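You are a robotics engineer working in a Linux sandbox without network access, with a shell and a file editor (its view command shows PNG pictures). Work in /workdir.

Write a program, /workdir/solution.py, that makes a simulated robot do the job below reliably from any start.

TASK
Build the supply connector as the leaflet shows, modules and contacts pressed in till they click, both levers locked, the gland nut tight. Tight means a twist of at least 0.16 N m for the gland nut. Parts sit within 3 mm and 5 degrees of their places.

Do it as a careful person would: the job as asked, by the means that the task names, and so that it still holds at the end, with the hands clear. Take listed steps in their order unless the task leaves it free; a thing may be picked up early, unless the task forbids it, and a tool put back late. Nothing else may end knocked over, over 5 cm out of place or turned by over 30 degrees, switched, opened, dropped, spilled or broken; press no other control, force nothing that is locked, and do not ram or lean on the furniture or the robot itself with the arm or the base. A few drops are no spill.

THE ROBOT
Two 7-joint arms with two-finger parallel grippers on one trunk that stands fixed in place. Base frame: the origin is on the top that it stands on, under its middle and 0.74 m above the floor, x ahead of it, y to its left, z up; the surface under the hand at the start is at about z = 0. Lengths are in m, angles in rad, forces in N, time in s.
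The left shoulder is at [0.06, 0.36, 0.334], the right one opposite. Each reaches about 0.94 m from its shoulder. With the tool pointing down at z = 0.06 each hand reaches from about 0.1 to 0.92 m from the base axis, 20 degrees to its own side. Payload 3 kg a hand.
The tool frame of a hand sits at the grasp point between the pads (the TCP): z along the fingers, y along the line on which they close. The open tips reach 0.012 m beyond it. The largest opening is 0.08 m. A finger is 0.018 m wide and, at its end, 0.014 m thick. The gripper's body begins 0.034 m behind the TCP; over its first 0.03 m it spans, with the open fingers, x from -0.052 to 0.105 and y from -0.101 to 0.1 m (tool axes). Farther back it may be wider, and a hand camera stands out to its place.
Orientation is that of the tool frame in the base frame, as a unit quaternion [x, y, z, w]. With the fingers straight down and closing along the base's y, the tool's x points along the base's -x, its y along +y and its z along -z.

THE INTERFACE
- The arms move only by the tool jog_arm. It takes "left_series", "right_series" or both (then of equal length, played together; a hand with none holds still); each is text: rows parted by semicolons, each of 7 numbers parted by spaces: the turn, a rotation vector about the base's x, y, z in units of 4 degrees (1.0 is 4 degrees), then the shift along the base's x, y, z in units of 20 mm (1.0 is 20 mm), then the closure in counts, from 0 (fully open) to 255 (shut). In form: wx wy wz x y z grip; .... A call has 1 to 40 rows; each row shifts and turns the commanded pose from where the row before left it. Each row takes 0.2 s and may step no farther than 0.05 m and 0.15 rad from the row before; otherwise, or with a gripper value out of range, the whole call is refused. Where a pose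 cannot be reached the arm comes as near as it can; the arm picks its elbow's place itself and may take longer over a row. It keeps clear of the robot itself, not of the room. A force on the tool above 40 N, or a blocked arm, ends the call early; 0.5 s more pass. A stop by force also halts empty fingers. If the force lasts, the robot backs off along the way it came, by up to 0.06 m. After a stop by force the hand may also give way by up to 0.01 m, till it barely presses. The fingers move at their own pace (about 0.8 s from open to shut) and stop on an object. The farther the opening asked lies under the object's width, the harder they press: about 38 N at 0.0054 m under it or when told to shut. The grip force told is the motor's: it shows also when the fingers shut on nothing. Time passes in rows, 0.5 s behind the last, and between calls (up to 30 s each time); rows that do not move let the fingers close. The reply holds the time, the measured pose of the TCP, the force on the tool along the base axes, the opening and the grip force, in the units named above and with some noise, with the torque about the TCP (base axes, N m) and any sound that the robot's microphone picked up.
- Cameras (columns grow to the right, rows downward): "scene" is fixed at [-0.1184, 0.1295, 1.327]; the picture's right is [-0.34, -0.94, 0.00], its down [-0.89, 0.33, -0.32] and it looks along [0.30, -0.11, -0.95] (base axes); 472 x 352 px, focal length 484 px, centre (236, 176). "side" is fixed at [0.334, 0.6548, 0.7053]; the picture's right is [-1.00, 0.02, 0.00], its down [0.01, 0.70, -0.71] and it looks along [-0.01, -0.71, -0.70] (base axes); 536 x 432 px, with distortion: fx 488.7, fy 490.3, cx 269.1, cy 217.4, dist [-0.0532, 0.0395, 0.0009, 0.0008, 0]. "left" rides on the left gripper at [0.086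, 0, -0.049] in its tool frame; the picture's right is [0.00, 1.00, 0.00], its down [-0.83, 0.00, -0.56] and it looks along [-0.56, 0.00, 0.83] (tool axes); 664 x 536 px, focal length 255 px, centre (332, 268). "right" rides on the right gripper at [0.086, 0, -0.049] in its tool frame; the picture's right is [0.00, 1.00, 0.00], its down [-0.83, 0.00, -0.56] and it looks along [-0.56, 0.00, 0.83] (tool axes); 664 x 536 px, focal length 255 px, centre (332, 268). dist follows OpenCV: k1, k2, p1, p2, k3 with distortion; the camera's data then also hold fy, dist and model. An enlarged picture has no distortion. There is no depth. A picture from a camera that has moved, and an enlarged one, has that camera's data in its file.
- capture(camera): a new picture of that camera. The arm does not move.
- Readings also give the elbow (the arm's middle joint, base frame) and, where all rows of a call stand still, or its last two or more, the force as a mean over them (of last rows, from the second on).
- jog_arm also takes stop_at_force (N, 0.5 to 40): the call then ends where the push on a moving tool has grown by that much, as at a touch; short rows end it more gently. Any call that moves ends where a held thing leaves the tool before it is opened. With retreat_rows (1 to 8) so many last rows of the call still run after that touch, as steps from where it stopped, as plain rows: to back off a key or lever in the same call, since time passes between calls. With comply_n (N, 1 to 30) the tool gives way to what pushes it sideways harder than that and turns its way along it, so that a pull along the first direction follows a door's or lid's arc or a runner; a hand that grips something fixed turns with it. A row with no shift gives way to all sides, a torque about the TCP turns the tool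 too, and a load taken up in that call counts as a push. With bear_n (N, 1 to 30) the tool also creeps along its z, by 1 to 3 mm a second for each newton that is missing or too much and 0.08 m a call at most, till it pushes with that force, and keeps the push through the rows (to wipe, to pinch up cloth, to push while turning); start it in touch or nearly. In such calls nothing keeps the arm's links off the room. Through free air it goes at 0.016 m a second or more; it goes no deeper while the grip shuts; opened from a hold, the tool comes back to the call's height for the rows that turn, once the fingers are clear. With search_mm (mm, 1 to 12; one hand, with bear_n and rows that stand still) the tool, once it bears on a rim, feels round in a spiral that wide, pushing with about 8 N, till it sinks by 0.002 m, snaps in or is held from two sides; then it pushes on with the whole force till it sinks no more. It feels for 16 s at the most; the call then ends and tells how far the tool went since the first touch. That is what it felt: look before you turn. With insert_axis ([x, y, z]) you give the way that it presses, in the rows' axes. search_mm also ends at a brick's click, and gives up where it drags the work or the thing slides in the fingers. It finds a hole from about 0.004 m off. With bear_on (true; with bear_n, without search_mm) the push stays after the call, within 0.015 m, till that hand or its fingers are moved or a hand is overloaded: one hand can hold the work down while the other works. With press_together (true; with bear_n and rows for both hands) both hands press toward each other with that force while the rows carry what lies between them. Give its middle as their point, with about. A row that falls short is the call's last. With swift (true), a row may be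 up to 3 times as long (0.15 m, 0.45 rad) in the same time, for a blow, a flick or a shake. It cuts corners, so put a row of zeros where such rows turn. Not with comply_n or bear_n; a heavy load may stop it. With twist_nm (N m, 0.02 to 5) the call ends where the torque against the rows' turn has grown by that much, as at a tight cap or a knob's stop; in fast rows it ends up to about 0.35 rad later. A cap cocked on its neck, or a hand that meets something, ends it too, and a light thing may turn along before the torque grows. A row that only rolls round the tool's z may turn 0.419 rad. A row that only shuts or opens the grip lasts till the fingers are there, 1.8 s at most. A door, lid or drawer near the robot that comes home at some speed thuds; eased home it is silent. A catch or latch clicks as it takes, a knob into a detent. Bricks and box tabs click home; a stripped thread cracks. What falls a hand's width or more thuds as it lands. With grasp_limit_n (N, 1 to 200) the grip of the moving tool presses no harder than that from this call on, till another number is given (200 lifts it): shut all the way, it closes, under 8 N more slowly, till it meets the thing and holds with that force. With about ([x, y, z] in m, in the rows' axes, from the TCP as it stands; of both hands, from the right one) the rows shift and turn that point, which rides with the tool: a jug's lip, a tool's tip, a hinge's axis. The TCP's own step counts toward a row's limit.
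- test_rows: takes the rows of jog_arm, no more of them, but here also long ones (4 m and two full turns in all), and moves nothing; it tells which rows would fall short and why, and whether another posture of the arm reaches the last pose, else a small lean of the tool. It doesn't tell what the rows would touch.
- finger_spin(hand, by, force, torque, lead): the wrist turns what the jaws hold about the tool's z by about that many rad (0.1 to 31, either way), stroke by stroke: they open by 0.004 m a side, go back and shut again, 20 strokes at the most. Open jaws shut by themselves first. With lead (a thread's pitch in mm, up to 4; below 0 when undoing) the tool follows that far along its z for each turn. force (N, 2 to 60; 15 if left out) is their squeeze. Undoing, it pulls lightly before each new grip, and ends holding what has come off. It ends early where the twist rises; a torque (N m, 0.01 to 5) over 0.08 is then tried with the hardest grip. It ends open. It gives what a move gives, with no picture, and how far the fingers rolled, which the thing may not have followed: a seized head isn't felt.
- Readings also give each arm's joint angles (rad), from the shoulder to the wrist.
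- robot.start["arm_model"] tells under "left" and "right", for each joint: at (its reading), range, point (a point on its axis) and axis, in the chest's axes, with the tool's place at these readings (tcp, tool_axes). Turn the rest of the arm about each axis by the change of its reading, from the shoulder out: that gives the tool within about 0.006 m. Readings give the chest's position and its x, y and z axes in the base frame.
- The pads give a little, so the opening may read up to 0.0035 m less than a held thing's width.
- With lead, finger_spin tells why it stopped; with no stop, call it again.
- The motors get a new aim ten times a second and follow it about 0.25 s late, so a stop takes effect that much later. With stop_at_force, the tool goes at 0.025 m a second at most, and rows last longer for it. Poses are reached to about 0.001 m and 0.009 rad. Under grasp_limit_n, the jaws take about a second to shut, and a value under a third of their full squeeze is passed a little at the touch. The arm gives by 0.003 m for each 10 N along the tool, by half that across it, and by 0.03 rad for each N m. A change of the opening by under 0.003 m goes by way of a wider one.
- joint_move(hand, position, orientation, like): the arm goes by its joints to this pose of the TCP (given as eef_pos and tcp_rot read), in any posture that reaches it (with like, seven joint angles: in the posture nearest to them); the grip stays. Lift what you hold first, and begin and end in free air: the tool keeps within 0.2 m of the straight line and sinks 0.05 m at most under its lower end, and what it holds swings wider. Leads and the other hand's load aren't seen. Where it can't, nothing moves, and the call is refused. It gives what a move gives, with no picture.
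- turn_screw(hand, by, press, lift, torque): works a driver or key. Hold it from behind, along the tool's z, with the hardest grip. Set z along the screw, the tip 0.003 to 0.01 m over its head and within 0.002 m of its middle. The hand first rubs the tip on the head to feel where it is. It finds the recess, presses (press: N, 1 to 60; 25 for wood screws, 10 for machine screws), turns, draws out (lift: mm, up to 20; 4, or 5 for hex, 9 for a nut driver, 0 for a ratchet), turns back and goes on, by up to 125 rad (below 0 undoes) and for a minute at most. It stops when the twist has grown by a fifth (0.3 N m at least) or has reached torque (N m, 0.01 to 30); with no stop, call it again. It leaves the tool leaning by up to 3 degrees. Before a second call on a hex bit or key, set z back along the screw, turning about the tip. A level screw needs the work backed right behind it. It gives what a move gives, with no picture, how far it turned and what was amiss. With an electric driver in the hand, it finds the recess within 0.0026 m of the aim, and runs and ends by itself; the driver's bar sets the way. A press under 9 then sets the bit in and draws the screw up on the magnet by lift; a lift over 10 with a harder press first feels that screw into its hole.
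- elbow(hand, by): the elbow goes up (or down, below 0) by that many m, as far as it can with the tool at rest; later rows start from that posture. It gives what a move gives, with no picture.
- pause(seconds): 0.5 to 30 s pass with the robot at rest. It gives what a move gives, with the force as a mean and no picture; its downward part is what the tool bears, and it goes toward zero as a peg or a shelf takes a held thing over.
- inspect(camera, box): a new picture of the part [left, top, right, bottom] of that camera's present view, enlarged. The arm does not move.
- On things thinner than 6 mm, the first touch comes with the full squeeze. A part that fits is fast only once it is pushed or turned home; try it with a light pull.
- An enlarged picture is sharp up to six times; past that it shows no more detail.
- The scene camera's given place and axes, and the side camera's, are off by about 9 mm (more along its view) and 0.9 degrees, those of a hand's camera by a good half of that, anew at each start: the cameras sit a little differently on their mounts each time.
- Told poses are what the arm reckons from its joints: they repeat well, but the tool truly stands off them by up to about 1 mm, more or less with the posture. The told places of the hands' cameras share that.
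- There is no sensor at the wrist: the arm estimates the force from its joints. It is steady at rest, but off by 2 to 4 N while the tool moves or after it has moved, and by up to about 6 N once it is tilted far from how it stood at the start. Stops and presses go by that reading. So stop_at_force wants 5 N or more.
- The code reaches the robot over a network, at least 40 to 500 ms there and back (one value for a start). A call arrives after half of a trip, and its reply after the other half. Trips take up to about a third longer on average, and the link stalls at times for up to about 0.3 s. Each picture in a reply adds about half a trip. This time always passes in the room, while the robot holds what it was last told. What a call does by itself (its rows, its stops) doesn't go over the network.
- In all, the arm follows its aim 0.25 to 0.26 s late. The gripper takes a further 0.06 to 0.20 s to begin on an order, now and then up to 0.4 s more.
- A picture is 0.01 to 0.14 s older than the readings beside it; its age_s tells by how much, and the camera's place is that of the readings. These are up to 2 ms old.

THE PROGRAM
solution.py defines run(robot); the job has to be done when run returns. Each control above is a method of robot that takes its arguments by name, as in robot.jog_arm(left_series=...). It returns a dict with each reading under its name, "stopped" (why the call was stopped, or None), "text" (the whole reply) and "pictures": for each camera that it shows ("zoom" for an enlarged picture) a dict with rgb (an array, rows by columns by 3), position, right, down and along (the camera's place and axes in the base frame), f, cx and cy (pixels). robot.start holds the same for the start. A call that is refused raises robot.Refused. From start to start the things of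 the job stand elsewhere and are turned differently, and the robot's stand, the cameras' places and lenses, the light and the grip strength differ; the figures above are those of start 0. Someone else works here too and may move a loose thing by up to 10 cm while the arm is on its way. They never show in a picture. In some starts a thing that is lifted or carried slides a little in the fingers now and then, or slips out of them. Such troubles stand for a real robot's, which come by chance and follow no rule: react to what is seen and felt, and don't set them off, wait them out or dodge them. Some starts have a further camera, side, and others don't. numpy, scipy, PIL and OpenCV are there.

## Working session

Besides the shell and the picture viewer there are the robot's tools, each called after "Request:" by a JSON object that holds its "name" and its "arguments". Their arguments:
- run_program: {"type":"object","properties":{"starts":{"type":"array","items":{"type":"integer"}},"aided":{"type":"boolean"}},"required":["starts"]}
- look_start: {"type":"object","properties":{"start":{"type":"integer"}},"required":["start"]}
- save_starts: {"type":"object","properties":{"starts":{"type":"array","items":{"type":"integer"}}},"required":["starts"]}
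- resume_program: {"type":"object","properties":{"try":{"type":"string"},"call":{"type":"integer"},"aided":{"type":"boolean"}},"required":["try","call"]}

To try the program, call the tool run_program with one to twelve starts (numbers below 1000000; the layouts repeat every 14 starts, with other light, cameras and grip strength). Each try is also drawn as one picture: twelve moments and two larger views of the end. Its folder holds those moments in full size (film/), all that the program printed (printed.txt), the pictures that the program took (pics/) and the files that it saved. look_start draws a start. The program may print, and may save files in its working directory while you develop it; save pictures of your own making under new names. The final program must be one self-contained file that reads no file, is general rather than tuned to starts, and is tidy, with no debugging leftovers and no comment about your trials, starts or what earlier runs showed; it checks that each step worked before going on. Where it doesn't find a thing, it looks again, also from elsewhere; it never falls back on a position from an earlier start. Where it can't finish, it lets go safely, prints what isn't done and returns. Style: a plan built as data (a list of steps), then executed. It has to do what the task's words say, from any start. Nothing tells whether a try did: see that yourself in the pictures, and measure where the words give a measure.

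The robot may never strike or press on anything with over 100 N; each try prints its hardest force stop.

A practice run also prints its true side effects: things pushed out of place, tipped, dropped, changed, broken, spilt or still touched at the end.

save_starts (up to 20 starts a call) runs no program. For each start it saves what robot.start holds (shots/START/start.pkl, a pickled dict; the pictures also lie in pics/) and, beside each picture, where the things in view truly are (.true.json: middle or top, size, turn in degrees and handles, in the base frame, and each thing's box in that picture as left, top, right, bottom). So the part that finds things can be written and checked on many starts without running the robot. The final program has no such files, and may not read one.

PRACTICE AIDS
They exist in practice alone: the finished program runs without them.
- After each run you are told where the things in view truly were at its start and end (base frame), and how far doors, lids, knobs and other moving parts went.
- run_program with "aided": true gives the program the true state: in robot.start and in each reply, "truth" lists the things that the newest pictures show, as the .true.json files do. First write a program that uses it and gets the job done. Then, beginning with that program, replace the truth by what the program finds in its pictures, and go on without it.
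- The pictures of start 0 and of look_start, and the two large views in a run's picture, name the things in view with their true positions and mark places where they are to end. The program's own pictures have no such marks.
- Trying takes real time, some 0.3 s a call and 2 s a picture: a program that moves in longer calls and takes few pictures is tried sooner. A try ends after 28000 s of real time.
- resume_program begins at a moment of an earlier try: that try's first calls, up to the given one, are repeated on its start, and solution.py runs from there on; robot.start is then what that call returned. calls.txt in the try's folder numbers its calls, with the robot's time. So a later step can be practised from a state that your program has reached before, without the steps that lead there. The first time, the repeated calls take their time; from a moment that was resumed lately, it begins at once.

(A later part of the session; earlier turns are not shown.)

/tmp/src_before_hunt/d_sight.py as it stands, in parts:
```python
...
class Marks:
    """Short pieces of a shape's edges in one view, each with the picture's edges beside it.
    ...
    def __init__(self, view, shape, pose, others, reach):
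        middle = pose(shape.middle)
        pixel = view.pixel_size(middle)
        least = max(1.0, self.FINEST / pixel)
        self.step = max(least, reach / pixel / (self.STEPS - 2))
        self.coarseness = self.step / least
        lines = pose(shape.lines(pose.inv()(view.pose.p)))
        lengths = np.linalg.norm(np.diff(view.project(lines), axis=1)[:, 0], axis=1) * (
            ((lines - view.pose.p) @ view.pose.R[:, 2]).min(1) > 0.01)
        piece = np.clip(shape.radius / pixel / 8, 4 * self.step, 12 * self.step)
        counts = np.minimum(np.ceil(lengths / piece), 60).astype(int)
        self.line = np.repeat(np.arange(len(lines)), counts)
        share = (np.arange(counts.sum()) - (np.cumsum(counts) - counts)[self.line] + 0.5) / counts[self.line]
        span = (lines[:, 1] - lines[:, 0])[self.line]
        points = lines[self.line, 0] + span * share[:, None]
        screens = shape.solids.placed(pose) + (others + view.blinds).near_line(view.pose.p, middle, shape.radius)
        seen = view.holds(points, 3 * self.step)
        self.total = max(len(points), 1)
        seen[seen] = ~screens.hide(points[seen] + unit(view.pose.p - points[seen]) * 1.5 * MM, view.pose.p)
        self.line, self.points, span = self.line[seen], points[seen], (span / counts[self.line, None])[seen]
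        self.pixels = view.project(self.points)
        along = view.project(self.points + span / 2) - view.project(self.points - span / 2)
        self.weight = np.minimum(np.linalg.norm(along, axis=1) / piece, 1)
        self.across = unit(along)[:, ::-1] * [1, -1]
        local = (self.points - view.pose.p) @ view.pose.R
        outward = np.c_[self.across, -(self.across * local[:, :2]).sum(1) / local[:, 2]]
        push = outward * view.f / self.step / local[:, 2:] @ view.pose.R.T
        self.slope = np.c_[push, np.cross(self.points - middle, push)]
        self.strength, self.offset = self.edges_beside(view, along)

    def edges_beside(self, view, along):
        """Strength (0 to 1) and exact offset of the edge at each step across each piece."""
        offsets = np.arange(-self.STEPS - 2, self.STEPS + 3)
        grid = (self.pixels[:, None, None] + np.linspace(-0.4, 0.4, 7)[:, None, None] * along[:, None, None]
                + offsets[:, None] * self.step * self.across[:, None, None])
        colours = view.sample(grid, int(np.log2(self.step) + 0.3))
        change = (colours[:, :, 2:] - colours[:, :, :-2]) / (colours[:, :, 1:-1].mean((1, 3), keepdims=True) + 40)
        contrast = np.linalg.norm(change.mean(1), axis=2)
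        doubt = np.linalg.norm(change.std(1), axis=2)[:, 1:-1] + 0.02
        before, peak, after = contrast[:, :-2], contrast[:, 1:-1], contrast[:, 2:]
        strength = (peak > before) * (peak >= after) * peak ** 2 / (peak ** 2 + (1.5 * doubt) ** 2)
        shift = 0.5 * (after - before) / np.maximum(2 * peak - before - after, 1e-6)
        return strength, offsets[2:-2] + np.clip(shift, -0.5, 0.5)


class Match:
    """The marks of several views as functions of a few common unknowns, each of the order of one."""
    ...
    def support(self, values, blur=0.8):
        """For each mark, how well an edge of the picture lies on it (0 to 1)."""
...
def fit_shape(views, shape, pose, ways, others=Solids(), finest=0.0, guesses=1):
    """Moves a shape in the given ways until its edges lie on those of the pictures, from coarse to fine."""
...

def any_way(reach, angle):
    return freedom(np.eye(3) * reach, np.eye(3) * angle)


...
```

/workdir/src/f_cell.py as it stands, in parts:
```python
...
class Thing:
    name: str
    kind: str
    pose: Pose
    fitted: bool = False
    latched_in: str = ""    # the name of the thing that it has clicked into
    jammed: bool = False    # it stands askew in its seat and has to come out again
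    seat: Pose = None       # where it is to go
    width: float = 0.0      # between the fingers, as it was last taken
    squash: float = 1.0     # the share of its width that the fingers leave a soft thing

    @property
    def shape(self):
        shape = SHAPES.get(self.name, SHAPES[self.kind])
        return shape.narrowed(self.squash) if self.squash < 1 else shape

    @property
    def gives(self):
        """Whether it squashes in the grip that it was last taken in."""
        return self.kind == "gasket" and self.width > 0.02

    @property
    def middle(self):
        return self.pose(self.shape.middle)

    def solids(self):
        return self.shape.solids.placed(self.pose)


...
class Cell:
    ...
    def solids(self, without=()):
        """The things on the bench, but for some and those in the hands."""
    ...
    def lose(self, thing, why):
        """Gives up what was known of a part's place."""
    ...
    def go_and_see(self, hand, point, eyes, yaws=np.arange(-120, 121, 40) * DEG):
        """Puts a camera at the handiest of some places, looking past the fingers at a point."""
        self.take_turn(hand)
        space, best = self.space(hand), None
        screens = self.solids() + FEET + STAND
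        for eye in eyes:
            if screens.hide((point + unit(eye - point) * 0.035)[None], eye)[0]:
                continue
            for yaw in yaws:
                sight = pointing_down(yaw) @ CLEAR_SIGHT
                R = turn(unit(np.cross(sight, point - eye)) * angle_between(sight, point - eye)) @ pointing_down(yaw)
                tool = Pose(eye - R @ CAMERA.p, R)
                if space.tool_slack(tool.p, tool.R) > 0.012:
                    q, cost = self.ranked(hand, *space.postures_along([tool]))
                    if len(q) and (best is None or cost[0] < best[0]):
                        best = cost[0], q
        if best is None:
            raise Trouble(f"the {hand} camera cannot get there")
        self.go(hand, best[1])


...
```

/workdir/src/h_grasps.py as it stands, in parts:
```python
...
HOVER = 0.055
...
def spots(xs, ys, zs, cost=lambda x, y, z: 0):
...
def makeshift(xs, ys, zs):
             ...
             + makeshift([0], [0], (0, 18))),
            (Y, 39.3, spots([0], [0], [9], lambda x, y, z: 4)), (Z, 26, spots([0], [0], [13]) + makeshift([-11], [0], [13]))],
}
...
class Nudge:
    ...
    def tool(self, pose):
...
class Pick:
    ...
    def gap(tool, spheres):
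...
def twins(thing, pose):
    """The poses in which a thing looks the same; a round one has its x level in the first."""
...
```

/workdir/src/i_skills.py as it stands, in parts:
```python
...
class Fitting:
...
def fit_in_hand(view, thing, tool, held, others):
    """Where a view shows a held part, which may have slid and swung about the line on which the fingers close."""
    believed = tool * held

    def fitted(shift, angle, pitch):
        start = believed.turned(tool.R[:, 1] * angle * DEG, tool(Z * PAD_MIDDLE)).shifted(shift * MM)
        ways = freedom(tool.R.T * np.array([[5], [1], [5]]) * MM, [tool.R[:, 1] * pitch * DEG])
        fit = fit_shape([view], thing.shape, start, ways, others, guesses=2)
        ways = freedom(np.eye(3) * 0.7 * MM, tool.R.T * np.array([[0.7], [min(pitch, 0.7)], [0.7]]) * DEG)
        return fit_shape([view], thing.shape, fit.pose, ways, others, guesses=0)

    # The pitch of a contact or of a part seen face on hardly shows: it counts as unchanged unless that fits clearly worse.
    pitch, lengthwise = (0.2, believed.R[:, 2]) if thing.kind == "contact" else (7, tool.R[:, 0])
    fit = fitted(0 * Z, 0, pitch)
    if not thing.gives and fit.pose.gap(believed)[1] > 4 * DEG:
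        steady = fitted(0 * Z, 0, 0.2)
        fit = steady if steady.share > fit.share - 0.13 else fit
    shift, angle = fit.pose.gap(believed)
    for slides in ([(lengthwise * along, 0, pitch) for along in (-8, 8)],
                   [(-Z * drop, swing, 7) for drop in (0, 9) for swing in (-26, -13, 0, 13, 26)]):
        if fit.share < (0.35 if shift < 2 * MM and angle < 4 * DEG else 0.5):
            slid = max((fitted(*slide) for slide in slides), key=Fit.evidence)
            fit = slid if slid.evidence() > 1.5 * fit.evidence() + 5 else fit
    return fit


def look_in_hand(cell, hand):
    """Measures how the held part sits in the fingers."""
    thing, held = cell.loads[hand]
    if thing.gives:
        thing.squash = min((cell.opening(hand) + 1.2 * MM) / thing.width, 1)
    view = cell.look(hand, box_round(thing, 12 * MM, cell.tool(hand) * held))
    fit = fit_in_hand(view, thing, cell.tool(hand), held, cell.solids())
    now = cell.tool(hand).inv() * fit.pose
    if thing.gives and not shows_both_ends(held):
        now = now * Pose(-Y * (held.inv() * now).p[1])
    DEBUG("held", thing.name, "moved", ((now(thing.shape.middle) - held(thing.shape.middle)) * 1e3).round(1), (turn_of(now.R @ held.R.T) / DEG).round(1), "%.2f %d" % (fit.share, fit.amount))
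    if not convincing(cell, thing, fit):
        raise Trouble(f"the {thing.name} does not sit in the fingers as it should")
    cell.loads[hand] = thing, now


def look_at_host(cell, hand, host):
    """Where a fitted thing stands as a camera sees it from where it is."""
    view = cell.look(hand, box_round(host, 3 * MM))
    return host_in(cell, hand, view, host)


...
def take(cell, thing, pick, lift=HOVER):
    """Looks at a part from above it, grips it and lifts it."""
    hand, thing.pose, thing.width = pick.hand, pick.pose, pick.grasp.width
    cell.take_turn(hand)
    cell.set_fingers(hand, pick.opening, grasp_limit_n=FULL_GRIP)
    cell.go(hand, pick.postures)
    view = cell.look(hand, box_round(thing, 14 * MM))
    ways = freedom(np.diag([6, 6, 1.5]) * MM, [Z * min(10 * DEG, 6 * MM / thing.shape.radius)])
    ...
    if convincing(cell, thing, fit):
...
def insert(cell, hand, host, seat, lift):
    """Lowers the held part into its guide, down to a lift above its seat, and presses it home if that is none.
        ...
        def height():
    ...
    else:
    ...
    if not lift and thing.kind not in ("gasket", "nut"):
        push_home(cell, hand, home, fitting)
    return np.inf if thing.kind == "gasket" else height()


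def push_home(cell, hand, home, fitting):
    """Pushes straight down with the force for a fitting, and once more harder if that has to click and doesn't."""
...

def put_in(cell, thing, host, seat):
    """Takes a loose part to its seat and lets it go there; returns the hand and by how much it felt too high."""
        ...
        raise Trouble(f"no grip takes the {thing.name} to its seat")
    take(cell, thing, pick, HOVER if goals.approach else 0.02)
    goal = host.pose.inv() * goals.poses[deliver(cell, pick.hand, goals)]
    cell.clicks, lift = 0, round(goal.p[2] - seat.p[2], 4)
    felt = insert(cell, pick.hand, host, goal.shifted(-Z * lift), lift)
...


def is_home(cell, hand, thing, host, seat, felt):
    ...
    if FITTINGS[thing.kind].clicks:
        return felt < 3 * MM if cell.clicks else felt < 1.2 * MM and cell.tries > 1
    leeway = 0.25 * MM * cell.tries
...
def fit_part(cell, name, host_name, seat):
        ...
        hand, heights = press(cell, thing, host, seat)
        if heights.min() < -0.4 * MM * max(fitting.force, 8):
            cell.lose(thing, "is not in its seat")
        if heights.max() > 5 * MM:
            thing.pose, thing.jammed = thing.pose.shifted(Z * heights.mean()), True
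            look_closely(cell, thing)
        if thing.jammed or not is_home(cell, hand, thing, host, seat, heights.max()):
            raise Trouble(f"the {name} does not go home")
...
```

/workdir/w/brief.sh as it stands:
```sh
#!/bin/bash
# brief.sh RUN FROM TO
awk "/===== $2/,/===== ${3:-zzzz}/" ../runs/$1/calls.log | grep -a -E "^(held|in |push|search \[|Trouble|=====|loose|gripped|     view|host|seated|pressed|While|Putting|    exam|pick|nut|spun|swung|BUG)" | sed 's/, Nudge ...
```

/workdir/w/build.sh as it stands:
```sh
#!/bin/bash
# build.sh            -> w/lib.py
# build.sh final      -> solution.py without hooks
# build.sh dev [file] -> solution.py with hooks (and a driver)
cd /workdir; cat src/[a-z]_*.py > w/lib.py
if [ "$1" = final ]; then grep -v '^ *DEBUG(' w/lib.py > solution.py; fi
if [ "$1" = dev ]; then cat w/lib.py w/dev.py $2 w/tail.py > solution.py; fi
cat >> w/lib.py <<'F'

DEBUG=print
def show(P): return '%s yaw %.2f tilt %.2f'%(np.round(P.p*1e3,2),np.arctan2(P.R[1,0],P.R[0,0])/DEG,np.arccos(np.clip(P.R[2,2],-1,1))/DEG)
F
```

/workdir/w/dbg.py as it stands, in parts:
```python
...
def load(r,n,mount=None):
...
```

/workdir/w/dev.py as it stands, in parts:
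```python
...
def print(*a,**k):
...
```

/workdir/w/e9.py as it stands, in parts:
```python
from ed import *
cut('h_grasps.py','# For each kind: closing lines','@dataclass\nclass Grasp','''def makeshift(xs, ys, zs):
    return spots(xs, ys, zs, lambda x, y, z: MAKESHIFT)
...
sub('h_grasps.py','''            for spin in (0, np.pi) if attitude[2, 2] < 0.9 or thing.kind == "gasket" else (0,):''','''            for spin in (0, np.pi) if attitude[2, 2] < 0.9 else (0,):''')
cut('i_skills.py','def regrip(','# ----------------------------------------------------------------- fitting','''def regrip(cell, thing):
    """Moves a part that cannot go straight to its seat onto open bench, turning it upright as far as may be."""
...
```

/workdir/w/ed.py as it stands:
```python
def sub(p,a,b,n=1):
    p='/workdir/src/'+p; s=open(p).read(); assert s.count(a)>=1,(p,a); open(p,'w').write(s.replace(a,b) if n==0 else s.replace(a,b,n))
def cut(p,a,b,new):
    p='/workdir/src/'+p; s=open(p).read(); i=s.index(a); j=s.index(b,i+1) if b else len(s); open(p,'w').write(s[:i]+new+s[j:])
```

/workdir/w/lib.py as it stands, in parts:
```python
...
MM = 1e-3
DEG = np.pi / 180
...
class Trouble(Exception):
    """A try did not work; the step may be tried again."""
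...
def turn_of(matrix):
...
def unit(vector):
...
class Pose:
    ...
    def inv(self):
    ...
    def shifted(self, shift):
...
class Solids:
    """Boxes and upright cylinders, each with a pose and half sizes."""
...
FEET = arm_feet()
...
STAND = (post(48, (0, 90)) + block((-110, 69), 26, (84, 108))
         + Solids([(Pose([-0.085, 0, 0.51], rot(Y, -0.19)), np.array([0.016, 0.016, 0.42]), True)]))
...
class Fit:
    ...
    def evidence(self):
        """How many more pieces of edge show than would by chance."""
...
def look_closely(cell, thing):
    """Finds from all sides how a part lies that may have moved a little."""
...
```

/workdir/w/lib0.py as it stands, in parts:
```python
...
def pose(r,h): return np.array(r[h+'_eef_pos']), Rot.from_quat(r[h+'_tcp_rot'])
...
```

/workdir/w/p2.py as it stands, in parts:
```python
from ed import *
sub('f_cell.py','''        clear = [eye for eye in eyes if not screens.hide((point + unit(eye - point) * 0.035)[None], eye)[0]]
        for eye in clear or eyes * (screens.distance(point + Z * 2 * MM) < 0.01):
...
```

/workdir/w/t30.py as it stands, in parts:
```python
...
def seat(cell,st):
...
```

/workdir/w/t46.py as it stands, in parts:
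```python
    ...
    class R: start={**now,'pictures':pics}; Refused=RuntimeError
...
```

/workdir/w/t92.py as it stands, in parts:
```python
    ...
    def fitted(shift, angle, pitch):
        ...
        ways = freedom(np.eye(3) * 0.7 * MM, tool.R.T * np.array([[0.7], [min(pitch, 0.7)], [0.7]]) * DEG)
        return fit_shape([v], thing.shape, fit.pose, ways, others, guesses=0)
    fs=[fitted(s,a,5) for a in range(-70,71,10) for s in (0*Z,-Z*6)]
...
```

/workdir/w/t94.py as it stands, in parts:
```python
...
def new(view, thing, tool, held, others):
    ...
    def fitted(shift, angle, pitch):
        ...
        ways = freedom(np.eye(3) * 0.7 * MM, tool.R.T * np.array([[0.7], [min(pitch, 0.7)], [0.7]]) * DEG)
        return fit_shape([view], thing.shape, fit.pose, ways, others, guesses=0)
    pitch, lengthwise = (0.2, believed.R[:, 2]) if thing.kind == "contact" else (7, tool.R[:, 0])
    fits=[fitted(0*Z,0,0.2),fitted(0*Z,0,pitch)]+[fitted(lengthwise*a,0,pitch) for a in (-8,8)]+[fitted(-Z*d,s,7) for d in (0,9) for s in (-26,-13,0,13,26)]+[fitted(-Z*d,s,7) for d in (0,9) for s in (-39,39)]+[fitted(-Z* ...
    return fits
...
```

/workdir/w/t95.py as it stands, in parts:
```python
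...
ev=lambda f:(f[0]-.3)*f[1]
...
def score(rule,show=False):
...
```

```bash
cd /workdir/w; python - <<'E'
from ed import *
cut('i_skills.py','''    shift, angle = fit.pose.gap(believed)
    for slides in''','def look_in_hand','''    slides = [(lengthwise * along, 0, pitch) for along in (-8, 8)]
    slides += [(-Z * drop, swing, 7) for drop in (0, 9) for swing in (-26, -13, 0, 13, 26)]
    slid = max((fitted(*slide) for slide in slides), key=Fit.evidence)
    shift, angle = fit.pose.gap(believed)
    factor, lead = (1.5, 5) if shift < 4 * MM and angle < 4 * DEG else (1.15, 2)
    return slid if slid.evidence() > factor * fit.evidence() + lead else fit


''')
sub('i_skills.py','''def look_at_host(cell, hand, host):''','''def require_firm_grip(cell, hand):
    """A part that has slid in the fingers is to be taken afresh, if it is one that stands well on the bench."""
    thing, held = cell.loads[hand]
    shift, angle = held.inv().gap(thing.taken)
    if thing.kind not in ("contact", "gasket") and (shift > (6 + cell.tries) * MM or angle > (10 + cell.tries) * DEG):
        raise Trouble(f"the {thing.name} has slid in the fingers")


def look_at_host(cell, hand, host):''')
sub('i_skills.py','''    hand, thing.pose, thing.width = pick.hand, pick.pose, pick.grasp.width
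''','''    hand, thing.pose, thing.taken, thing.width = pick.hand, pick.pose, pick.grasp.tool, pick.grasp.width
''')
sub('f_cell.py','''    width: float = 0.0      # between the fingers, as it was last taken
''','''    taken: Pose = None      # the tool in its axes, as it was last taken
    width: float = 0.0      # between the fingers, as it was last taken
''')
sub('i_skills.py','''        look_in_hand(cell, hand)
        home = look_at_host(cell, hand, host) * seat''','''        look_in_hand(cell, hand)
        require_firm_grip(cell, hand)
        home = look_at_host(cell, hand, host) * seat''')
sub('i_skills.py','''    take(cell, thing, pick, HOVER if goals.approach else 0.02)
''','''    take(cell, thing, pick, HOVER if goals.approach else 0.02)
    require_firm_grip(cell, pick.hand)
''')
sub('i_skills.py','''        push_home(cell, hand, home, fitting)
    return np.inf if''','''        push_home(cell, hand, home, fitting)
        if thing.kind == "module" and not cell.clicks and height() > 5 * MM:
            raise Trouble(f"the {thing.name} sticks in the mouth of its pocket")
    return np.inf if''')
sub('i_skills.py','''else felt < 1.2 * MM and cell.tries > 1''','''else -2 * MM < felt < 1.2 * MM and cell.tries > 1''')
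sub('i_skills.py','''        if heights.min() < -0.4 * MM * max(fitting.force, 8):
            cell.lose(thing, "is not in its seat")
        if heights.max() > 5 * MM:
            thing.pose, thing.jammed = thing.pose.shifted(Z * heights.mean()), True
            look_closely(cell, thing)
        if thing.jammed or not''','''        if heights.min() < -3.2 * MM and not (fitting.clicks and cell.clicks):
            cell.lose(thing, "is not in its seat")
        if heights.max() > 5 * MM:
            thing.pose = thing.pose.shifted(Z * heights.mean())
            look_closely(cell, thing)
            thing.jammed = off_by(thing, host.pose * seat) > 4 * MM
        if heights.max() > 5 * MM or not''')
sub('i_skills.py','''def put_in(cell, thing, host, seat):''','''def off_by(thing, seat):
    """How far the point of a part that is furthest from its place in a seat is from there."""
    places = seat(thing.shape.skin)
    return min(np.linalg.norm(twin(thing.shape.skin) - places, axis=1).max() for twin in twins(thing, thing.pose))


def put_in(cell, thing, host, seat):''')
sub('h_grasps.py','''(Z, 26, spots([0], [0], [13]) + makeshift([-11], [0], [13]))]''','''(Z, 26, makeshift([-13], [0], [13]))]''')
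sub('f_cell.py','''        screens = self.solids() + FEET + STAND
        for eye''','''        screens = self.solids([thing for thing in self.things.values() if np.allclose(thing.middle, point)]) + FEET + STAND
        for eye''')
E
./build.sh; python - <<'E'
import sys; sys.path.insert(0,'/workdir/w')
from t95 import *
def new(kind,F):
    fit=F[1]
    if kind!='gasket' and fit[5]>4: fit=F[0] if F[0][0]>fit[0]-.13 else fit
    s,a=fit[4:]; b=max(F[2:14],key=ev); m=(1.5,5) if s<4 and a<4 else (1.15,2)
    return b if ev(b)>m[0]*ev(fit)+m[1] else fit
score(new)
E
cat > t97.py <<'E'
from dbg import *
import sys
r=sys.argv[1]
for n in map(int,sys.argv[2:]):
    v=load(r,n); name,p,R=v.d['load']; thing=v.things[name]; held=Pose(p,R); tool=v.tool
    if name=='gasket' and v.d['opening']>.02: thing.width=57.2*MM; thing.squash=min((v.d['opening']+1.2*MM)/thing.width,1)
    others=sum((t.solids() for k,t in v.things.items() if k!=name),Solids())
    f=fit_in_hand(v,thing,tool,held,others); now=tool.inv()*f.pose
    print(n,name,((now(thing.shape.middle) - held(thing.shape.middle)) * 1e3).round(1), (turn_of(now.R @ held.R.T) / DEG).round(1), "%.2f %d ev %.1f" % (f.share, f.amount,f.evidence()))
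E
python t97.py 062_start110 134; python t97.py 061_start86 139 140; python t97.py 062_start111 152;python t97.py 062_start121 101 116 117 119 121;  python t97.py 053_start109 62 107; python t97.py 041_start76 60 61;  ./brief.sh 062_start110 "the green module in the frame 2" "the orange" | grep -v pick | head -50
```

```text
    0 module 84/0/0 contact 28/0/0 frame 14/0/0 gasket 14/0/0 hood 14/0/0 nut 14/0/0 plug 14/0/0
    1 module 81/0/3 contact 24/0/4 frame 14/0/0 gasket 14/0/0 hood 14/0/0 nut 14/0/0 plug 14/0/0
134 black module [-13.5  -0.5   9.2] [  0.9 -25.4   1.3] 0.76 113 ev 52.3
139 black module [-1.4 -0.   0. ] [0.2 0.  0.1] 0.77 68 ev 31.8
140 black module [-0.1 -0.1 -1.5] [  0.  -13.5   0.1] 0.68 97 ev 36.6
152 hood [14.6 -1.  -3.4] [-0.2  9.1  0.4] 0.38 209 ev 17.5
101 second contact [-3.  -1.2 -9.7] [ 0.2  0.  -0.2] 0.43 37 ev 4.8
116 second contact [-2.6  0.1  0.8] [-0.6 -0.   0.5] 0.52 45 ev 10.0
117 second contact [-1.5 -0.   0.8] [-0.3 -0.1  0.2] 0.49 44 ev 8.4
119 second contact [ 1.2  0.  -0.7] [-0.1  0.   0.1] 0.49 44 ev 8.4
121 second contact [ 2.3 -0.1 -1.9] [ 0.4 -0.1 -0.3] 0.54 42 ev 10.1
62 blue module [ 0.1  0.1 -0.3] [ 0.1  0.2 -0.4] 0.68 116 ev 43.9
107 gasket [-0.8 -0.1  1.3] [ 0.9 -0.2  0.3] 0.61 220 ev 69.3
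60 beige module [ 0.6 -0.3 -0.1] [0.2 1.5 0.1] 0.61 83 ev 26.1
61 beige module [-0.1  0.   0.1] [-0.1 -0.  -0.1] 0.69 75 ev 29.3
===== the green module in the frame 2 step 9 cpu 163 rss 513
174     examined 4 level [420.66  20.46   8.71] yaw 3.83 tilt 90.00 0.62 askew [420.66  20.5    8.79] yaw 3.85 tilt 90.22 0.62 402
210     examined 3 level [ 56.99 163.32  -0.59] yaw 0.03 tilt 0.00 0.59 askew [ 57.06 163.37  -0.58] yaw -0.01 tilt 0.22 0.59 332
218     examined 4 level [419.86  69.02   8.8 ] yaw 0.09 tilt 90.00 0.63 askew [419.87  69.04   8.81] yaw 0.12 tilt 90.01 0.65 393
219 loose green module [420.94  32.76   9.32] yaw -179.79 tilt 90.00 moved [ 1.  -0.1  0.5] 0.59 115
gripped 29.4 [-0.5265 -0.1395 -0.1669]
220 held green module moved [-0.7 -0.3  0.4] [ 0.1  3.5 -0.1] 0.61 72
221 held green module moved [ 1.1  0.  -3.3] [  0.3 -16.8   0.1] 0.53 112
222 host frame [255.77 -78.91  40.13] yaw -0.40 tilt 0.00 moved [0.7 1.2 0.1] 0.52 247
223 held green module moved [ 0.1  0.  -0. ] [ 0.1 -0.4  0. ] 0.59 111
224 host frame [256.24 -78.85  40.18] yaw -0.51 tilt 0.00 moved [1.1 1.2 0.2] 0.52 246
in [ 0.3 -0.4 12.9] [0.5 1.1 1.4] lift 2.3
search [-1.5  0.3  7.9] [ 0.6 -0.1  1.3] 4.57, 0.73]
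225 held green module moved [-0.  0.  0.] [0.1 0.1 0. ] 0.61 111
226 host frame [255.66 -78.91  39.86] yaw 0.30 tilt 0.00 moved [ 0.6  1.2 -0.1] 0.53 245
227 held green module moved [ 0.1 -0.  -0. ] [ 0.  0. -0.] 0.60 113
228 host frame [255.9  -79.27  40.05] yaw 0.18 tilt 0.00 moved [0.8 0.8 0. ] 0.52 243
in [ 0.3 -0.4 13.2] [ 0.2 -0.9  2.4] lift 2.3
search [-1.3  1.1  8. ] [ 0.7 -0.3  0.9] 2.17, 2.28]
Trouble with the green module in the frame: the green module does not go in
229 held green module moved [-0.1  0.1  0.1] [-0.3  0.3 -0.1] 0.59 111
===== the green module in the frame 3 step 9 cpu 211 rss 513
230 loose green module [422.17  23.36   2.1 ] yaw -177.04 tilt 0.00 moved [2.2 3.4 2.1] 0.20 149
Trouble with the green module in the frame: the green module is not where it was
===== the green module in the frame 4 step 9 cpu 212 rss 513
238     examined 4 level [420.41  19.61   8.82] yaw 3.10 tilt 90.00 0.62 askew [420.42  19.64   8.88] yaw 3.09 tilt 90.18 0.62 403
275     examined 4 level [416.49  69.76   9.19] yaw 11.01 tilt 90.00 0.69 askew [416.48  69.73   9.06] yaw 11.01 tilt 89.77 0.66 408
276 loose green module [416.    71.15   9.87] yaw 11.01 tilt 90.00 moved [-0.5  1.4  0.7] 0.74 116
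gripped 29.4 [-0.2208 -0.1108  0.0781]
277 held green module moved [-1.1 -0.6  1.1] [0.  5.9 0.3] 0.78 80
278 held green module moved [-0.3  0.   0. ] [-0.  -1.8 -0.2] 0.69 81
279 host frame [255.66 -78.64  40.16] yaw 0.51 tilt 0.00 moved [0.5 1.4 0.2] 0.60 259
280 held green module moved [ 0.1  0.1 -0.2] [-0.2 -1.1 -0.2] 0.70 81
281 host frame [255.26 -78.59  39.95] yaw 0.56 tilt 0.00 moved [ 0.2  1.5 -0. ] 0.57 259
in [ 0.1 -0.4  4.2] [ 1.   0.7 -0.7] lift 0.0
push 22 [ 0.5 -0.1  0.2] [-0.3  1.   4.2] 1
===== the orange module in the frame 0 step 10 cpu 241 rss 513
```

```bash
cd /workdir/w; python - <<'E'
from ed import *
sub('d_sight.py','''        self.across = unit(along)[:, ::-1] * [1, -1]
''','''        self.piece, self.across = piece, unit(along)[:, ::-1] * [1, -1]
''')
sub('d_sight.py','''    def edges_beside(self, view, along):''','''    def crowding(self):
        """For each piece, how many lie on it in the picture, as the edges of a face do that is seen edge on."""
        gaps = self.pixels[:, None] - self.pixels
        aside = np.abs((gaps * self.across).sum(2)) / self.step
        overlap = np.maximum(1 - np.linalg.norm(gaps, axis=2) / self.piece, 0) * (aside < 2.5)
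        return np.maximum(overlap * (np.abs(self.across @ self.across.T) > 0.9) @ self.weight, 1)

    def edges_beside(self, view, along):''')
sub('d_sight.py','''def any_way(reach, angle):''','''def counted_once(view, shape, pose, others):
    """How well a shape fits at a pose if edges that fall together in the picture count as one."""
    marks = Marks(view, shape, pose, others, 0)
    if marks.weight.sum() < 2:
        return Fit(pose, 0.0, 0.0)
    weight = marks.weight / marks.crowding()
    return Fit(pose, Match([marks], [np.eye(6)]).support(np.zeros(6)) @ weight / weight.sum(), weight.sum())


def any_way(reach, angle):''')
sub('i_skills.py','''        return fit_shape([view], thing.shape, fit.pose, ways, others, guesses=0)

    # The pitch''','''        return counted_once(view, thing.shape, fit_shape([view], thing.shape, fit.pose, ways, others, guesses=0).pose, others)

    # The pitch''')
E
./build.sh; sed -i 's/        return fit_shape(\[view\], thing.shape, fit.pose, ways, others, guesses=0)/        return counted_once(view,thing.shape,fit_shape([view], thing.shape, fit.pose, ways, others, guesses=0).pose,others)/' t94.py;  sed -i 's/        return fit_shape(\[v\], thing.shape, fit.pose, ways, others, guesses=0)/        return counted_once(v,thing.shape,fit_shape([v], thing.shape, fit.pose, ways, others, guesses=0).pose,others)/' t90.py t92.py
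python t97.py 062_start110 134 220 221 223 277 278; python t97.py 061_start86 139 140 142; python t90.py 061_start86 140; python t90.py 062_start110 220 221 277; cp /tmp/slid.pkl /tmp/slid0.pkl; OMP_NUM_THREADS=1 OPENBLAS_NUM_THREADS=1 timeout 500 python t94.py; python t95.py
```

```text
134 black module [-13.5  -0.5   9.2] [  0.9 -25.4   1.3] 0.77 108 ev 51.4
220 green module [-0.7 -0.3  0.4] [ 0.1  3.5 -0.1] 0.60 71 ev 21.5
221 green module [ 1.3 -0.4 -1.6] [ 0.1 -0.1 -0.1] 0.47 70 ev 11.9
223 green module [ 0.1  0.  -0. ] [ 0.1 -0.4  0. ] 0.53 73 ev 17.2
277 green module [-1.1 -0.6  1.1] [0.  5.9 0.3] 0.77 79 ev 37.0
278 green module [-0.3  0.   0. ] [-0.  -1.8 -0.2] 0.69 79 ev 30.9
139 black module [-1.4 -0.   0. ] [0.2 0.  0.1] 0.76 66 ev 30.7
140 black module [-0.3  0.1  0.3] [-0.1  0.  -0.2] 0.62 55 ev 17.7
142 black module [ 0.2  0.1 -0.1] [-0.2  0.  -0.3] 0.63 55 ev 18.2
140 0 0.2 [-0.3  0.1  0.3] [-0.1  0.  -0.2] 0.62 55 ev 17.7
140 0 2 [ 2.  -0.4 -1.1] [-0.2 -2.4  0. ] 0.59 57 ev 16.7
140 0 7 [-0.1 -0.1 -1.5] [  0.  -13.5   0.1] 0.54 55 ev 13.2
140 13 0.2 [ 6.5  0.8 -2.4] [ 0.  12.9  0.9] 0.50 64 ev 12.8
140 -13 0.2 [ 2.6  0.3 -2.9] [ -0.  -13.4  -0.1] 0.47 64 ev 11.1
220 0 0.2 [-0.5 -0.2 -0.5] [ 0.1 -0.  -0.2] 0.61 71 ev 22.2
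220 0 2 [-0.5 -0.2 -0.5] [ 0.1  0.1 -0.2] 0.61 71 ev 22.0
220 0 7 [-0.7 -0.3  0.4] [ 0.1  3.5 -0.1] 0.60 71 ev 21.5
220 13 0.2 [ 1.7 -1.2 -0.7] [ 0.1 13.   0.1] 0.46 55 ev 9.1
220 -13 0.2 [ 0.5 -0.2 -3. ] [  0.4 -13.6  -0.1] 0.57 74 ev 20.2
221 0 0.2 [ 1.3 -0.4 -1.6] [ 0.1 -0.1 -0.1] 0.47 70 ev 11.9
221 0 2 [ 0.9 -0.3 -1.5] [ 0.1 -2.3 -0.1] 0.51 70 ev 14.7
221 0 7 [ 0.3 -0.1 -1.7] [ 0.3 -7.1  0.3] 0.52 70 ev 15.5
221 13 0.2 [ 6.   0.9 -3.8] [-0.1 12.9  0.5] 0.43 61 ev 7.9
221 -13 0.2 [ 0.7  0.  -2.6] [  0.5 -13.1   0.2] 0.46 69 ev 11.0
277 0 0.2 [-1.5 -0.5  0.7] [-0.   0.2  0. ] 0.63 78 ev 26.0
277 0 2 [-1.2 -0.6  1. ] [0.  4.3 0.3] 0.76 79 ev 36.3
277 0 7 [-1.1 -0.6  1.1] [0.  5.9 0.3] 0.77 79 ev 37.0
277 13 0.2 [ 0.7 -0.3  0.4] [ 0.2 12.9  0.5] 0.57 65 ev 18.0
277 -13 0.2 [-1.1 -0.5 -1. ] [ -0.  -12.7   0.1] 0.44 100 ev 13.6
364 202.1750156879425
old
    0 module 84/0/0 contact 28/0/0 frame 14/0/0 gasket 14/0/0 hood 14/0/0 nut 14/0/0 plug 14/0/0
    1 module 78/0/6 contact 20/0/8 frame 13/0/1 gasket 14/0/0 hood 13/0/1 nut 14/0/0 plug 12/1/1
((1.5, 5), (1, 0))
    0 module 84/0/0 contact 28/0/0 frame 14/0/0 gasket 14/0/0 hood 14/0/0 nut 14/0/0 plug 14/0/0
    1 module 81/0/3 contact 24/0/4 frame 14/0/0 gasket 14/0/0 hood 14/0/0 nut 14/0/0 plug 14/0/0
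((1.5, 5), (1.15, 2))
    0 module 84/0/0 contact 28/0/0 frame 14/0/0 gasket 14/0/0 hood 14/0/0 nut 14/0/0 plug 14/0/0
    1 module 82/0/2 contact 23/0/5 frame 14/0/0 gasket 14/0/0 hood 14/0/0 nut 14/0/0 plug 14/0/0
((1.3, 4), (1.1, 1))
    0 module 83/0/1 contact 28/0/0 frame 14/0/0 gasket 14/0/0 hood 14/0/0 nut 14/0/0 plug 14/0/0
    1 module 81/0/3 contact 24/0/4 frame 14/0/0 gasket 14/0/0 hood 14/0/0 nut 14/0/0 plug 14/0/0
((1.2, 3), (1, 0))
    0 module 83/0/1 contact 28/0/0 frame 14/0/0 gasket 14/0/0 hood 14/0/0 nut 14/0/0 plug 14/0/0
    1 module 81/0/3 contact 25/0/3 frame 14/0/0 gasket 14/0/0 hood 14/0/0 nut 14/0/0 plug 14/0/0
((1.5, 5), (1, 0), 18)
    0 module 84/0/0 contact 28/0/0 frame 14/0/0 gasket 14/0/0 hood 14/0/0 nut 14/0/0 plug 14/0/0
    1 module 80/0/4 contact 24/0/4 frame 14/0/0 gasket 14/0/0 hood 14/0/0 nut 14/0/0 plug 14/0/0
((1.5, 5), (1, 0), 23)
    0 module 84/0/0 contact 28/0/0 frame 14/0/0 gasket 14/0/0 hood 14/0/0 nut 14/0/0 plug 14/0/0
    1 module 80/0/4 contact 25/0/3 frame 14/0/0 gasket 14/0/0 hood 14/0/0 nut 14/0/0 plug 14/0/0
module 062_start118 64 1 6 -4 [ 0.79 59.81  0.94  5.07  5.66  9.45] best true [ 0.73 58.73]
module 062_start110 145 1 7 -21 [ 0.57 49.65  1.73 13.08  5.39  7.89] best true [ 0.55 48.21]
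module 053_start109 65 1 13 -19 [  0.66 112.14   2.78   6.44  11.01  25.41] best true [ 0.6  80.58]
contact 053_start106 105 1 10 2 [ 0.48 53.86  1.64  8.4   9.83 10.26] best true [ 0.48 50.56]
module 048_start88 99 1 4 3 [ 0.58 55.33  0.77 10.41  4.38 13.44] best true [ 0.54 59.02]
contact 053_start100 113 1 13 -29 [ 0.47 42.82  4.21  5.05 13.66 33.91] best true [ 0.42 38.94]
contact 048_start88 123 1 7 -13 [ 0.38 43.5   7.76 12.64  4.07  0.34] best true [ 0.51 43.8 ]
    0 module 84/0/0 contact 28/0/0 frame 14/0/0 gasket 14/0/0 hood 14/0/0 nut 14/0/0 plug 14/0/0
    1 module 80/0/4 contact 25/0/3 frame 14/0/0 gasket 14/0/0 hood 14/0/0 nut 14/0/0 plug 14/0/0
```

```bash
cd /workdir/w; python - <<'E'
from ed import *
sub('i_skills.py','''    if not thing.gives and fit.pose.gap(believed)[1] > 4 * DEG:''','''    if thing.kind != "gasket" and fit.pose.gap(believed)[1] > 4 * DEG:''')
sub('i_skills.py','''        return counted_once(view, thing.shape, fit_shape([view], thing.shape, fit.pose, ways, others, guesses=0).pose, others)
''','''        fit = fit_shape([view], thing.shape, fit.pose, ways, others, guesses=0)
        return counted_once(view, thing.shape, fit.pose, others)
''')
E
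./build.sh dev; python t97.py 053_start109 107;  python t97.py 062_start118 119 120 122 130 132 141 193 194; cd ..; python -m pyflakes solution.py 2>/dev/null | head
```

```text
107 gasket [ 15.9  -1.  -12.1] [0.7 9.1 0.1] 0.73 187 ev 81.6
119 gasket [-2.8 -0.3 -0.4] [ 0.4 -0.3 -0.1] 0.56 191 ev 48.8
120 gasket [ 0.1 -0.   0.1] [-0.2  0.1  0. ] 0.61 203 ev 62.2
122 gasket [ 0.5 -0.1 -0.6] [-0.5 -9.   0. ] 0.63 236 ev 79.0
130 gasket [-0.  -0.  -0.1] [-0.2 -0.1 -0. ] 0.68 233 ev 87.8
132 gasket [0.  0.  0.6] [0.1 0.9 0. ] 0.72 174 ev 73.2
141 gasket [-1.4  0.6 11.2] [ 0.1  5.3 -0.2] 0.71 53 ev 21.8
193 gasket [8.1 1.5 0.3] [ 0.   0.1 -0. ] 0.43 14 ev 1.8
194 gasket [-6.1 -0.4  5.1] [ 0.2  5.  -0.1] 0.46 55 ev 9.1
```

Request:
{"name": "run_program", "arguments": {"starts": [110,86,122,124,126]}}

```text
start 110: the program ran to its end; ended at 1063 s after 559 calls; force stops 1, the hardest at 43 N; side effects: none; picture: runs/063_start110/film.png
truly, at the start (base frame, m): module frame middle [0.399, -0.016, 0.009], turned 137.0 degrees; red gasket middle [0.197, -0.343, 0.013], turned -93.0 degrees; connector hood middle [0.374, -0.474, 0.04], turned 140.0 degrees; blue gland plug middle [0.253, -0.586, 0.012], turned 18.0 degrees; beige signal module middle [0.456, 0.159, 0.018], turned -37.0 degrees; blue air module middle [0.284, 0.396, 0.018], turned -19.0 degrees; black power module middle [0.296, 0.175, 0.022], turned 128.0 degrees; green data module middle [0.427, 0.088, 0.018], turned -110.0 degrees; orange motor module middle [0.241, 0.208, 0.022], turned 52.0 degrees; white coax module middle [0.057, 0.163, 0.018], turned 90.0 degrees; power contact middle [0.163, -0.008, 0.017], turned 91.0 degrees; power contact middle [0.32, -0.22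, 0.017], turned 148.0 degrees; gland nut middle [0.329, -0.346, 0.013], turned 21.0 degrees; connector leaflet middle [0.607, -0.102, 0.133], turned -95.0 degrees; gasket rest middle [0.197, -0.343, 0.005], turned -93.0 degrees; contact rack middle [0.37, -0.165, 0.009], turned -90.0 degrees
truly, at the end (base frame, m): module frame middle [0.256, -0.076, 0.049], turned -90.0 degrees; red gasket middle [0.255, -0.08, 0.039], turned -90.0 degrees; connector hood middle [0.255, -0.08, 0.082], turned -91.0 degrees; blue gland plug middle [0.255, -0.081, 0.12], turned 107.0 degrees; beige signal module middle [0.256, -0.029, 0.061], turned -90.0 degrees; blue air module middle [0.256, -0.05, 0.061], turned 90.0 degrees; black power module middle [0.256, -0.07, 0.061], turned 90.0 degrees; green data module middle [0.256, -0.091, 0.061], turned 90.0 degrees; orange motor module middle [0.256, -0.111, 0.061], turned 90.0 degrees; white coax module middle [0.256, -0.132, 0.061], turned -90.0 degrees; power contact middle [0.263, -0.07, 0.08], turned -179.0 degrees; power contact middle [0.249, -0.07, 0.08], turned -180.0 degrees; gland nut middle [0.255, -0.08, 0.123], turned 60.0 degrees
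truly, parts that move: left locking lever turns from 0 (shut) to 48 (open) degrees: 48 at the start, -0 to 48 on the way, 0 at the end; right locking lever turns from 0 (shut) to 48 (open) degrees: 48 at the start, -0 to 48 on the way, 0 at the end
Trouble with the frame in the housing: the frame slipped out of the fingers
The connector is built.

start 86: the program ran to its end; ended at 1118 s after 559 calls; force stops 0; side effects: none; picture: runs/063_start86/film.png
truly, at the start (base frame, m): module frame middle [0.368, 0.004, 0.009], turned 89.0 degrees; red gasket middle [0.277, -0.366, 0.013], turned -96.0 degrees; connector hood middle [0.426, -0.464, 0.04], turned 149.0 degrees; blue gland plug middle [0.151, -0.23, 0.012], turned 119.0 degrees; beige signal module middle [0.07, -0.058, 0.018], turned 19.0 degrees; blue air module middle [0.042, 0.129, 0.018], turned 60.0 degrees; black power module middle [0.248, 0.132, 0.022], turned -81.0 degrees; green data module middle [0.334, 0.137, 0.022], turned -60.0 degrees; orange motor module middle [0.304, 0.342, 0.018], turned -171.0 degrees; white coax module middle [0.151, 0.234, 0.018], turned 136.0 degrees; power contact middle [0.433, 0.159, 0.017], turned 3.0 degrees; power contact middle [0.44, -0.106, 0.017], turned 41.0 degrees; gland nut middle [0.253, -0.55, 0.013], turned -74.0 degrees; connector leaflet middle [0.61, -0.064, 0.133], turned -98.0 degrees; gasket rest middle [0.277, -0.366, 0.005], turned -96.0 degrees; right locking lever middle [0.255, -0.183, 0.027], turned to 48.0 degrees (shut 0.0, open 48.0)
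truly, at the end (base frame, m): module frame middle [0.256, -0.077, 0.049], turned -90.0 degrees; red gasket middle [0.256, -0.079, 0.039], turned 90.0 degrees; connector hood middle [0.255, -0.08, 0.082], turned -91.0 degrees; blue gland plug middle [0.255, -0.079, 0.12], turned 149.0 degrees; beige signal module middle [0.256, -0.029, 0.061], turned 90.0 degrees; blue air module middle [0.256, -0.05, 0.061], turned 90.0 degrees; black power module middle [0.256, -0.071, 0.061], turned -89.0 degrees; green data module middle [0.256, -0.091, 0.061], turned -90.0 degrees; orange motor module middle [0.256, -0.112, 0.061], turned 90.0 degrees; white coax module middle [0.256, -0.132, 0.061], turned -90.0 degrees; power contact middle [0.248, -0.071, 0.08], turned -161.0 degrees; power contact middle [0.263, -0.071, 0.08], turned -103.0 degrees; gland nut middle [0.255, -0.08, 0.123], turned 120.0 degrees
truly, parts that move: right locking lever turns from 0 (shut) to 48 (open) degrees: 48 at the start, 0 to 48 on the way, 0.3 at the end; left locking lever turns from 0 (shut) to 48 (open) degrees: 48 at the start, 0.1 to 48 on the way, 0.1 at the end
Trouble with the first contact in the black module: the first contact slipped out of the fingers
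The connector is built.

start 122: the program ran to its end; ended at 1316 s after 627 calls; force stops 0; side effects: none; picture: runs/063_start122/film.png
truly, at the start (base frame, m): module frame middle [0.36, 0.066, 0.009], turned -90.0 degrees; red gasket middle [0.221, -0.24, 0.013], turned -103.0 degrees; connector hood middle [0.481, -0.399, 0.04], turned -140.0 degrees; blue gland plug middle [0.394, -0.281, 0.012], turned 179.0 degrees; beige signal module middle [0.286, 0.458, 0.022], turned 123.0 degrees; blue air module middle [0.041, 0.199, 0.009], turned -175.0 degrees; black power module middle [0.103, 0.146, 0.018], turned -145.0 degrees; green data module middle [0.249, 0.289, 0.022], turned 100.0 degrees; orange motor module middle [0.404, 0.201, 0.018], turned -87.0 degrees; white coax module middle [0.432, 0.283, 0.018], turned 109.0 degrees; gland nut middle [0.076, -0.235, 0.013], turned 81.0 degrees; connector leaflet middle [0.601, 0.001, 0.133], turned -92.0 degrees; contact rack middle [0.37, -0.065, 0.009], turned -90.0 degrees; module tray middle [0.284, 0.362, 0.006], turned -92.0 degrees
truly, at the end (base frame, m): module frame middle [0.255, 0.023, 0.049], turned -90.0 degrees; red gasket middle [0.255, 0.02, 0.039], turned 90.0 degrees; connector hood middle [0.255, 0.021, 0.082], turned -90.0 degrees; blue gland plug middle [0.255, 0.021, 0.12], turned -56.0 degrees; beige signal module middle [0.255, 0.071, 0.061], turned -90.0 degrees; blue air module middle [0.255, 0.05, 0.061], turned 90.0 degrees; black power module middle [0.255, 0.029, 0.061], turned -90.0 degrees; green data module middle [0.255, 0.009, 0.061], turned 91.0 degrees; orange motor module middle [0.255, -0.012, 0.061], turned -90.0 degrees;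 white coax module middle [0.255, -0.032, 0.061], turned -90.0 degrees; power contact middle [0.247, 0.029, 0.08], turned -63.0 degrees; gland nut middle [0.255, 0.021, 0.123], turned 0.0 degrees
truly, parts that move: left locking lever turns from 0 (shut) to 48 (open) degrees: 48 at the start, -0 to 48 on the way, 0.3 at the end; right locking lever turns from 0 (shut) to 48 (open) degrees: 48 at the start, -0 to 48 on the way, 0.3 at the end
Trouble with the hood on the housing: the hood slipped out of the fingers
Trouble with the hood on the housing: the hood has slid in the fingers
While clearing the right hand: the hood slipped out of the fingers
The connector is built.

start 124: the program ran to its end; ended at 991 s after 543 calls; force stops 0; side effects: none; picture: runs/063_start124/film.png
truly, at the start (base frame, m): module frame middle [0.399, -0.016, 0.009], turned 137.0 degrees; red gasket middle [0.197, -0.343, 0.013], turned -93.0 degrees; connector hood middle [0.374, -0.474, 0.04], turned 140.0 degrees; blue gland plug middle [0.253, -0.586, 0.012], turned 18.0 degrees; beige signal module middle [0.456, 0.159, 0.018], turned -37.0 degrees; blue air module middle [0.284, 0.396, 0.018], turned -19.0 degrees; black power module middle [0.296, 0.175, 0.022], turned 128.0 degrees; green data module middle [0.427, 0.088, 0.018], turned -110.0 degrees; orange motor module middle [0.241, 0.208, 0.022], turned 52.0 degrees; white coax module middle [0.057, 0.163, 0.018], turned 90.0 degrees; power contact middle [0.163, -0.008, 0.017], turned 91.0 degrees; power contact middle [0.32, -0.22, 0.017], turned 148.0 degrees; gland nut middle [0.329, -0.346, 0.013], turned 21.0 degrees; connector leaflet middle [0.607, -0.102, 0.133], turned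 -95.0 degrees; contact rack middle [0.37, -0.165, 0.009], turned -90.0 degrees; gasket rest middle [0.197, -0.343, 0.005], turned -93.0 degrees
truly, at the end (base frame, m): module frame middle [0.256, -0.077, 0.049], turned -90.0 degrees; red gasket middle [0.255, -0.08, 0.039], turned -90.0 degrees; connector hood middle [0.255, -0.08, 0.082], turned -91.0 degrees; blue gland plug middle [0.255, -0.08, 0.12], turned -150.0 degrees; beige signal module middle [0.256, -0.029, 0.061], turned -90.0 degrees; blue air module middle [0.256, -0.05, 0.061], turned 89.0 degrees; black power module middle [0.256, -0.071, 0.061], turned 90.0 degrees; green data module middle [0.256, -0.091, 0.061], turned -91.0 degrees; orange motor module middle [0.256, -0.111, 0.061], turned 89.0 degrees; white coax module middle [0.256, -0.132, 0.061], turned -90.0 degrees; power contact middle [0.263, -0.071, 0.08], turned 48.0 degrees; power contact middle [0.249, -0.071, 0.08], turned 180.0 degrees; gland nut middle [0.255, -0.08, 0.123], turned 60.0 degrees
truly, parts that move: left locking lever turns from 0 (shut) to 48 (open) degrees: 48 at the start, 0 to 48 on the way, 0.1 at the end; right locking lever turns from 0 (shut) to 48 (open) degrees: 48 at the start, 0 to 48 on the way, 0.2 at the end
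Trouble with the frame in the housing: the frame is not where it was
The connector is built.

start 126: the program ran to its end; ended at 989 s after 518 calls; force stops 0; side effects: none; picture: runs/063_start126/film.png
truly, at the start (base frame, m): module frame middle [0.367, 0.086, 0.009], turned -79.0 degrees; red gasket middle [0.216, -0.255, 0.013], turned -95.0 degrees; connector hood middle [0.449, -0.334, 0.04], turned -97.0 degrees; blue gland plug middle [0.35, -0.139, 0.012], turned -155.0 degrees; beige signal module middle [0.371, 0.259, 0.018], turned 15.0 degrees; blue air module middle [0.131, -0.084, 0.018], turned -38.0 degrees; black power module middle [0.263, 0.19, 0.018], turned 6.0 degrees; green data module middle [0.234, 0.286, 0.022], turned 26.0 degrees; orange motor module middle [0.039, 0.221, 0.018], turned -63.0 degrees; white coax module middle [0.446, 0.172, 0.018], turned -126.0 degrees; power contact middle [0.323, -0.054, 0.017], turned 4.0 degrees; power contact middle [0.062, -0.139, 0.017], turned 33.0 degrees; gland nut middle [0.349, -0.339, 0.013], turned -115.0 degrees; connector leaflet middle [0.624, 0.057, 0.133], turned -77.0 degrees; contact rack middle [0.37, -0.065, 0.009], turned -90.0 degrees; right locking lever middle [0.255, -0.083, 0.027], turned to 48.0 degrees (shut 0.0, open 48.0)
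truly, at the end (base frame, m): module frame middle [0.255, 0.023, 0.049], turned -90.0 degrees; red gasket middle [0.255, 0.02, 0.039], turned 90.0 degrees; connector hood middle [0.255, 0.02, 0.082], turned -91.0 degrees; blue gland plug middle [0.255, 0.02, 0.12], turned -154.0 degrees; beige signal module middle [0.255, 0.071, 0.061], turned 89.0 degrees; blue air module middle [0.255, 0.05, 0.061], turned 90.0 degrees; black power module middle [0.255, 0.029, 0.061], turned 90.0 degrees; green data module middle [0.255, 0.009, 0.061], turned 90.0 degrees; orange motor module middle [0.255, -0.012, 0.061], turned -90.0 degrees; white coax module middle [0.255, -0.032, 0.061], turned 90.0 degrees; power contact middle [0.248, 0.029, 0.08], turned -13.0 degrees; power contact middle [0.263, 0.029, 0.08], turned 65.0 degrees; gland nut middle [0.255, 0.02, 0.123], turned -121.0 degrees
truly, parts that move: right locking lever turns from 0 (shut) to 48 (open) degrees: 48 at the start, -0 to 48 on the way, 0 at the end; left locking lever turns from 0 (shut) to 48 (open) degrees: 48 at the start, -0 to 48 on the way, 0.1 at the end
The connector is built.
```

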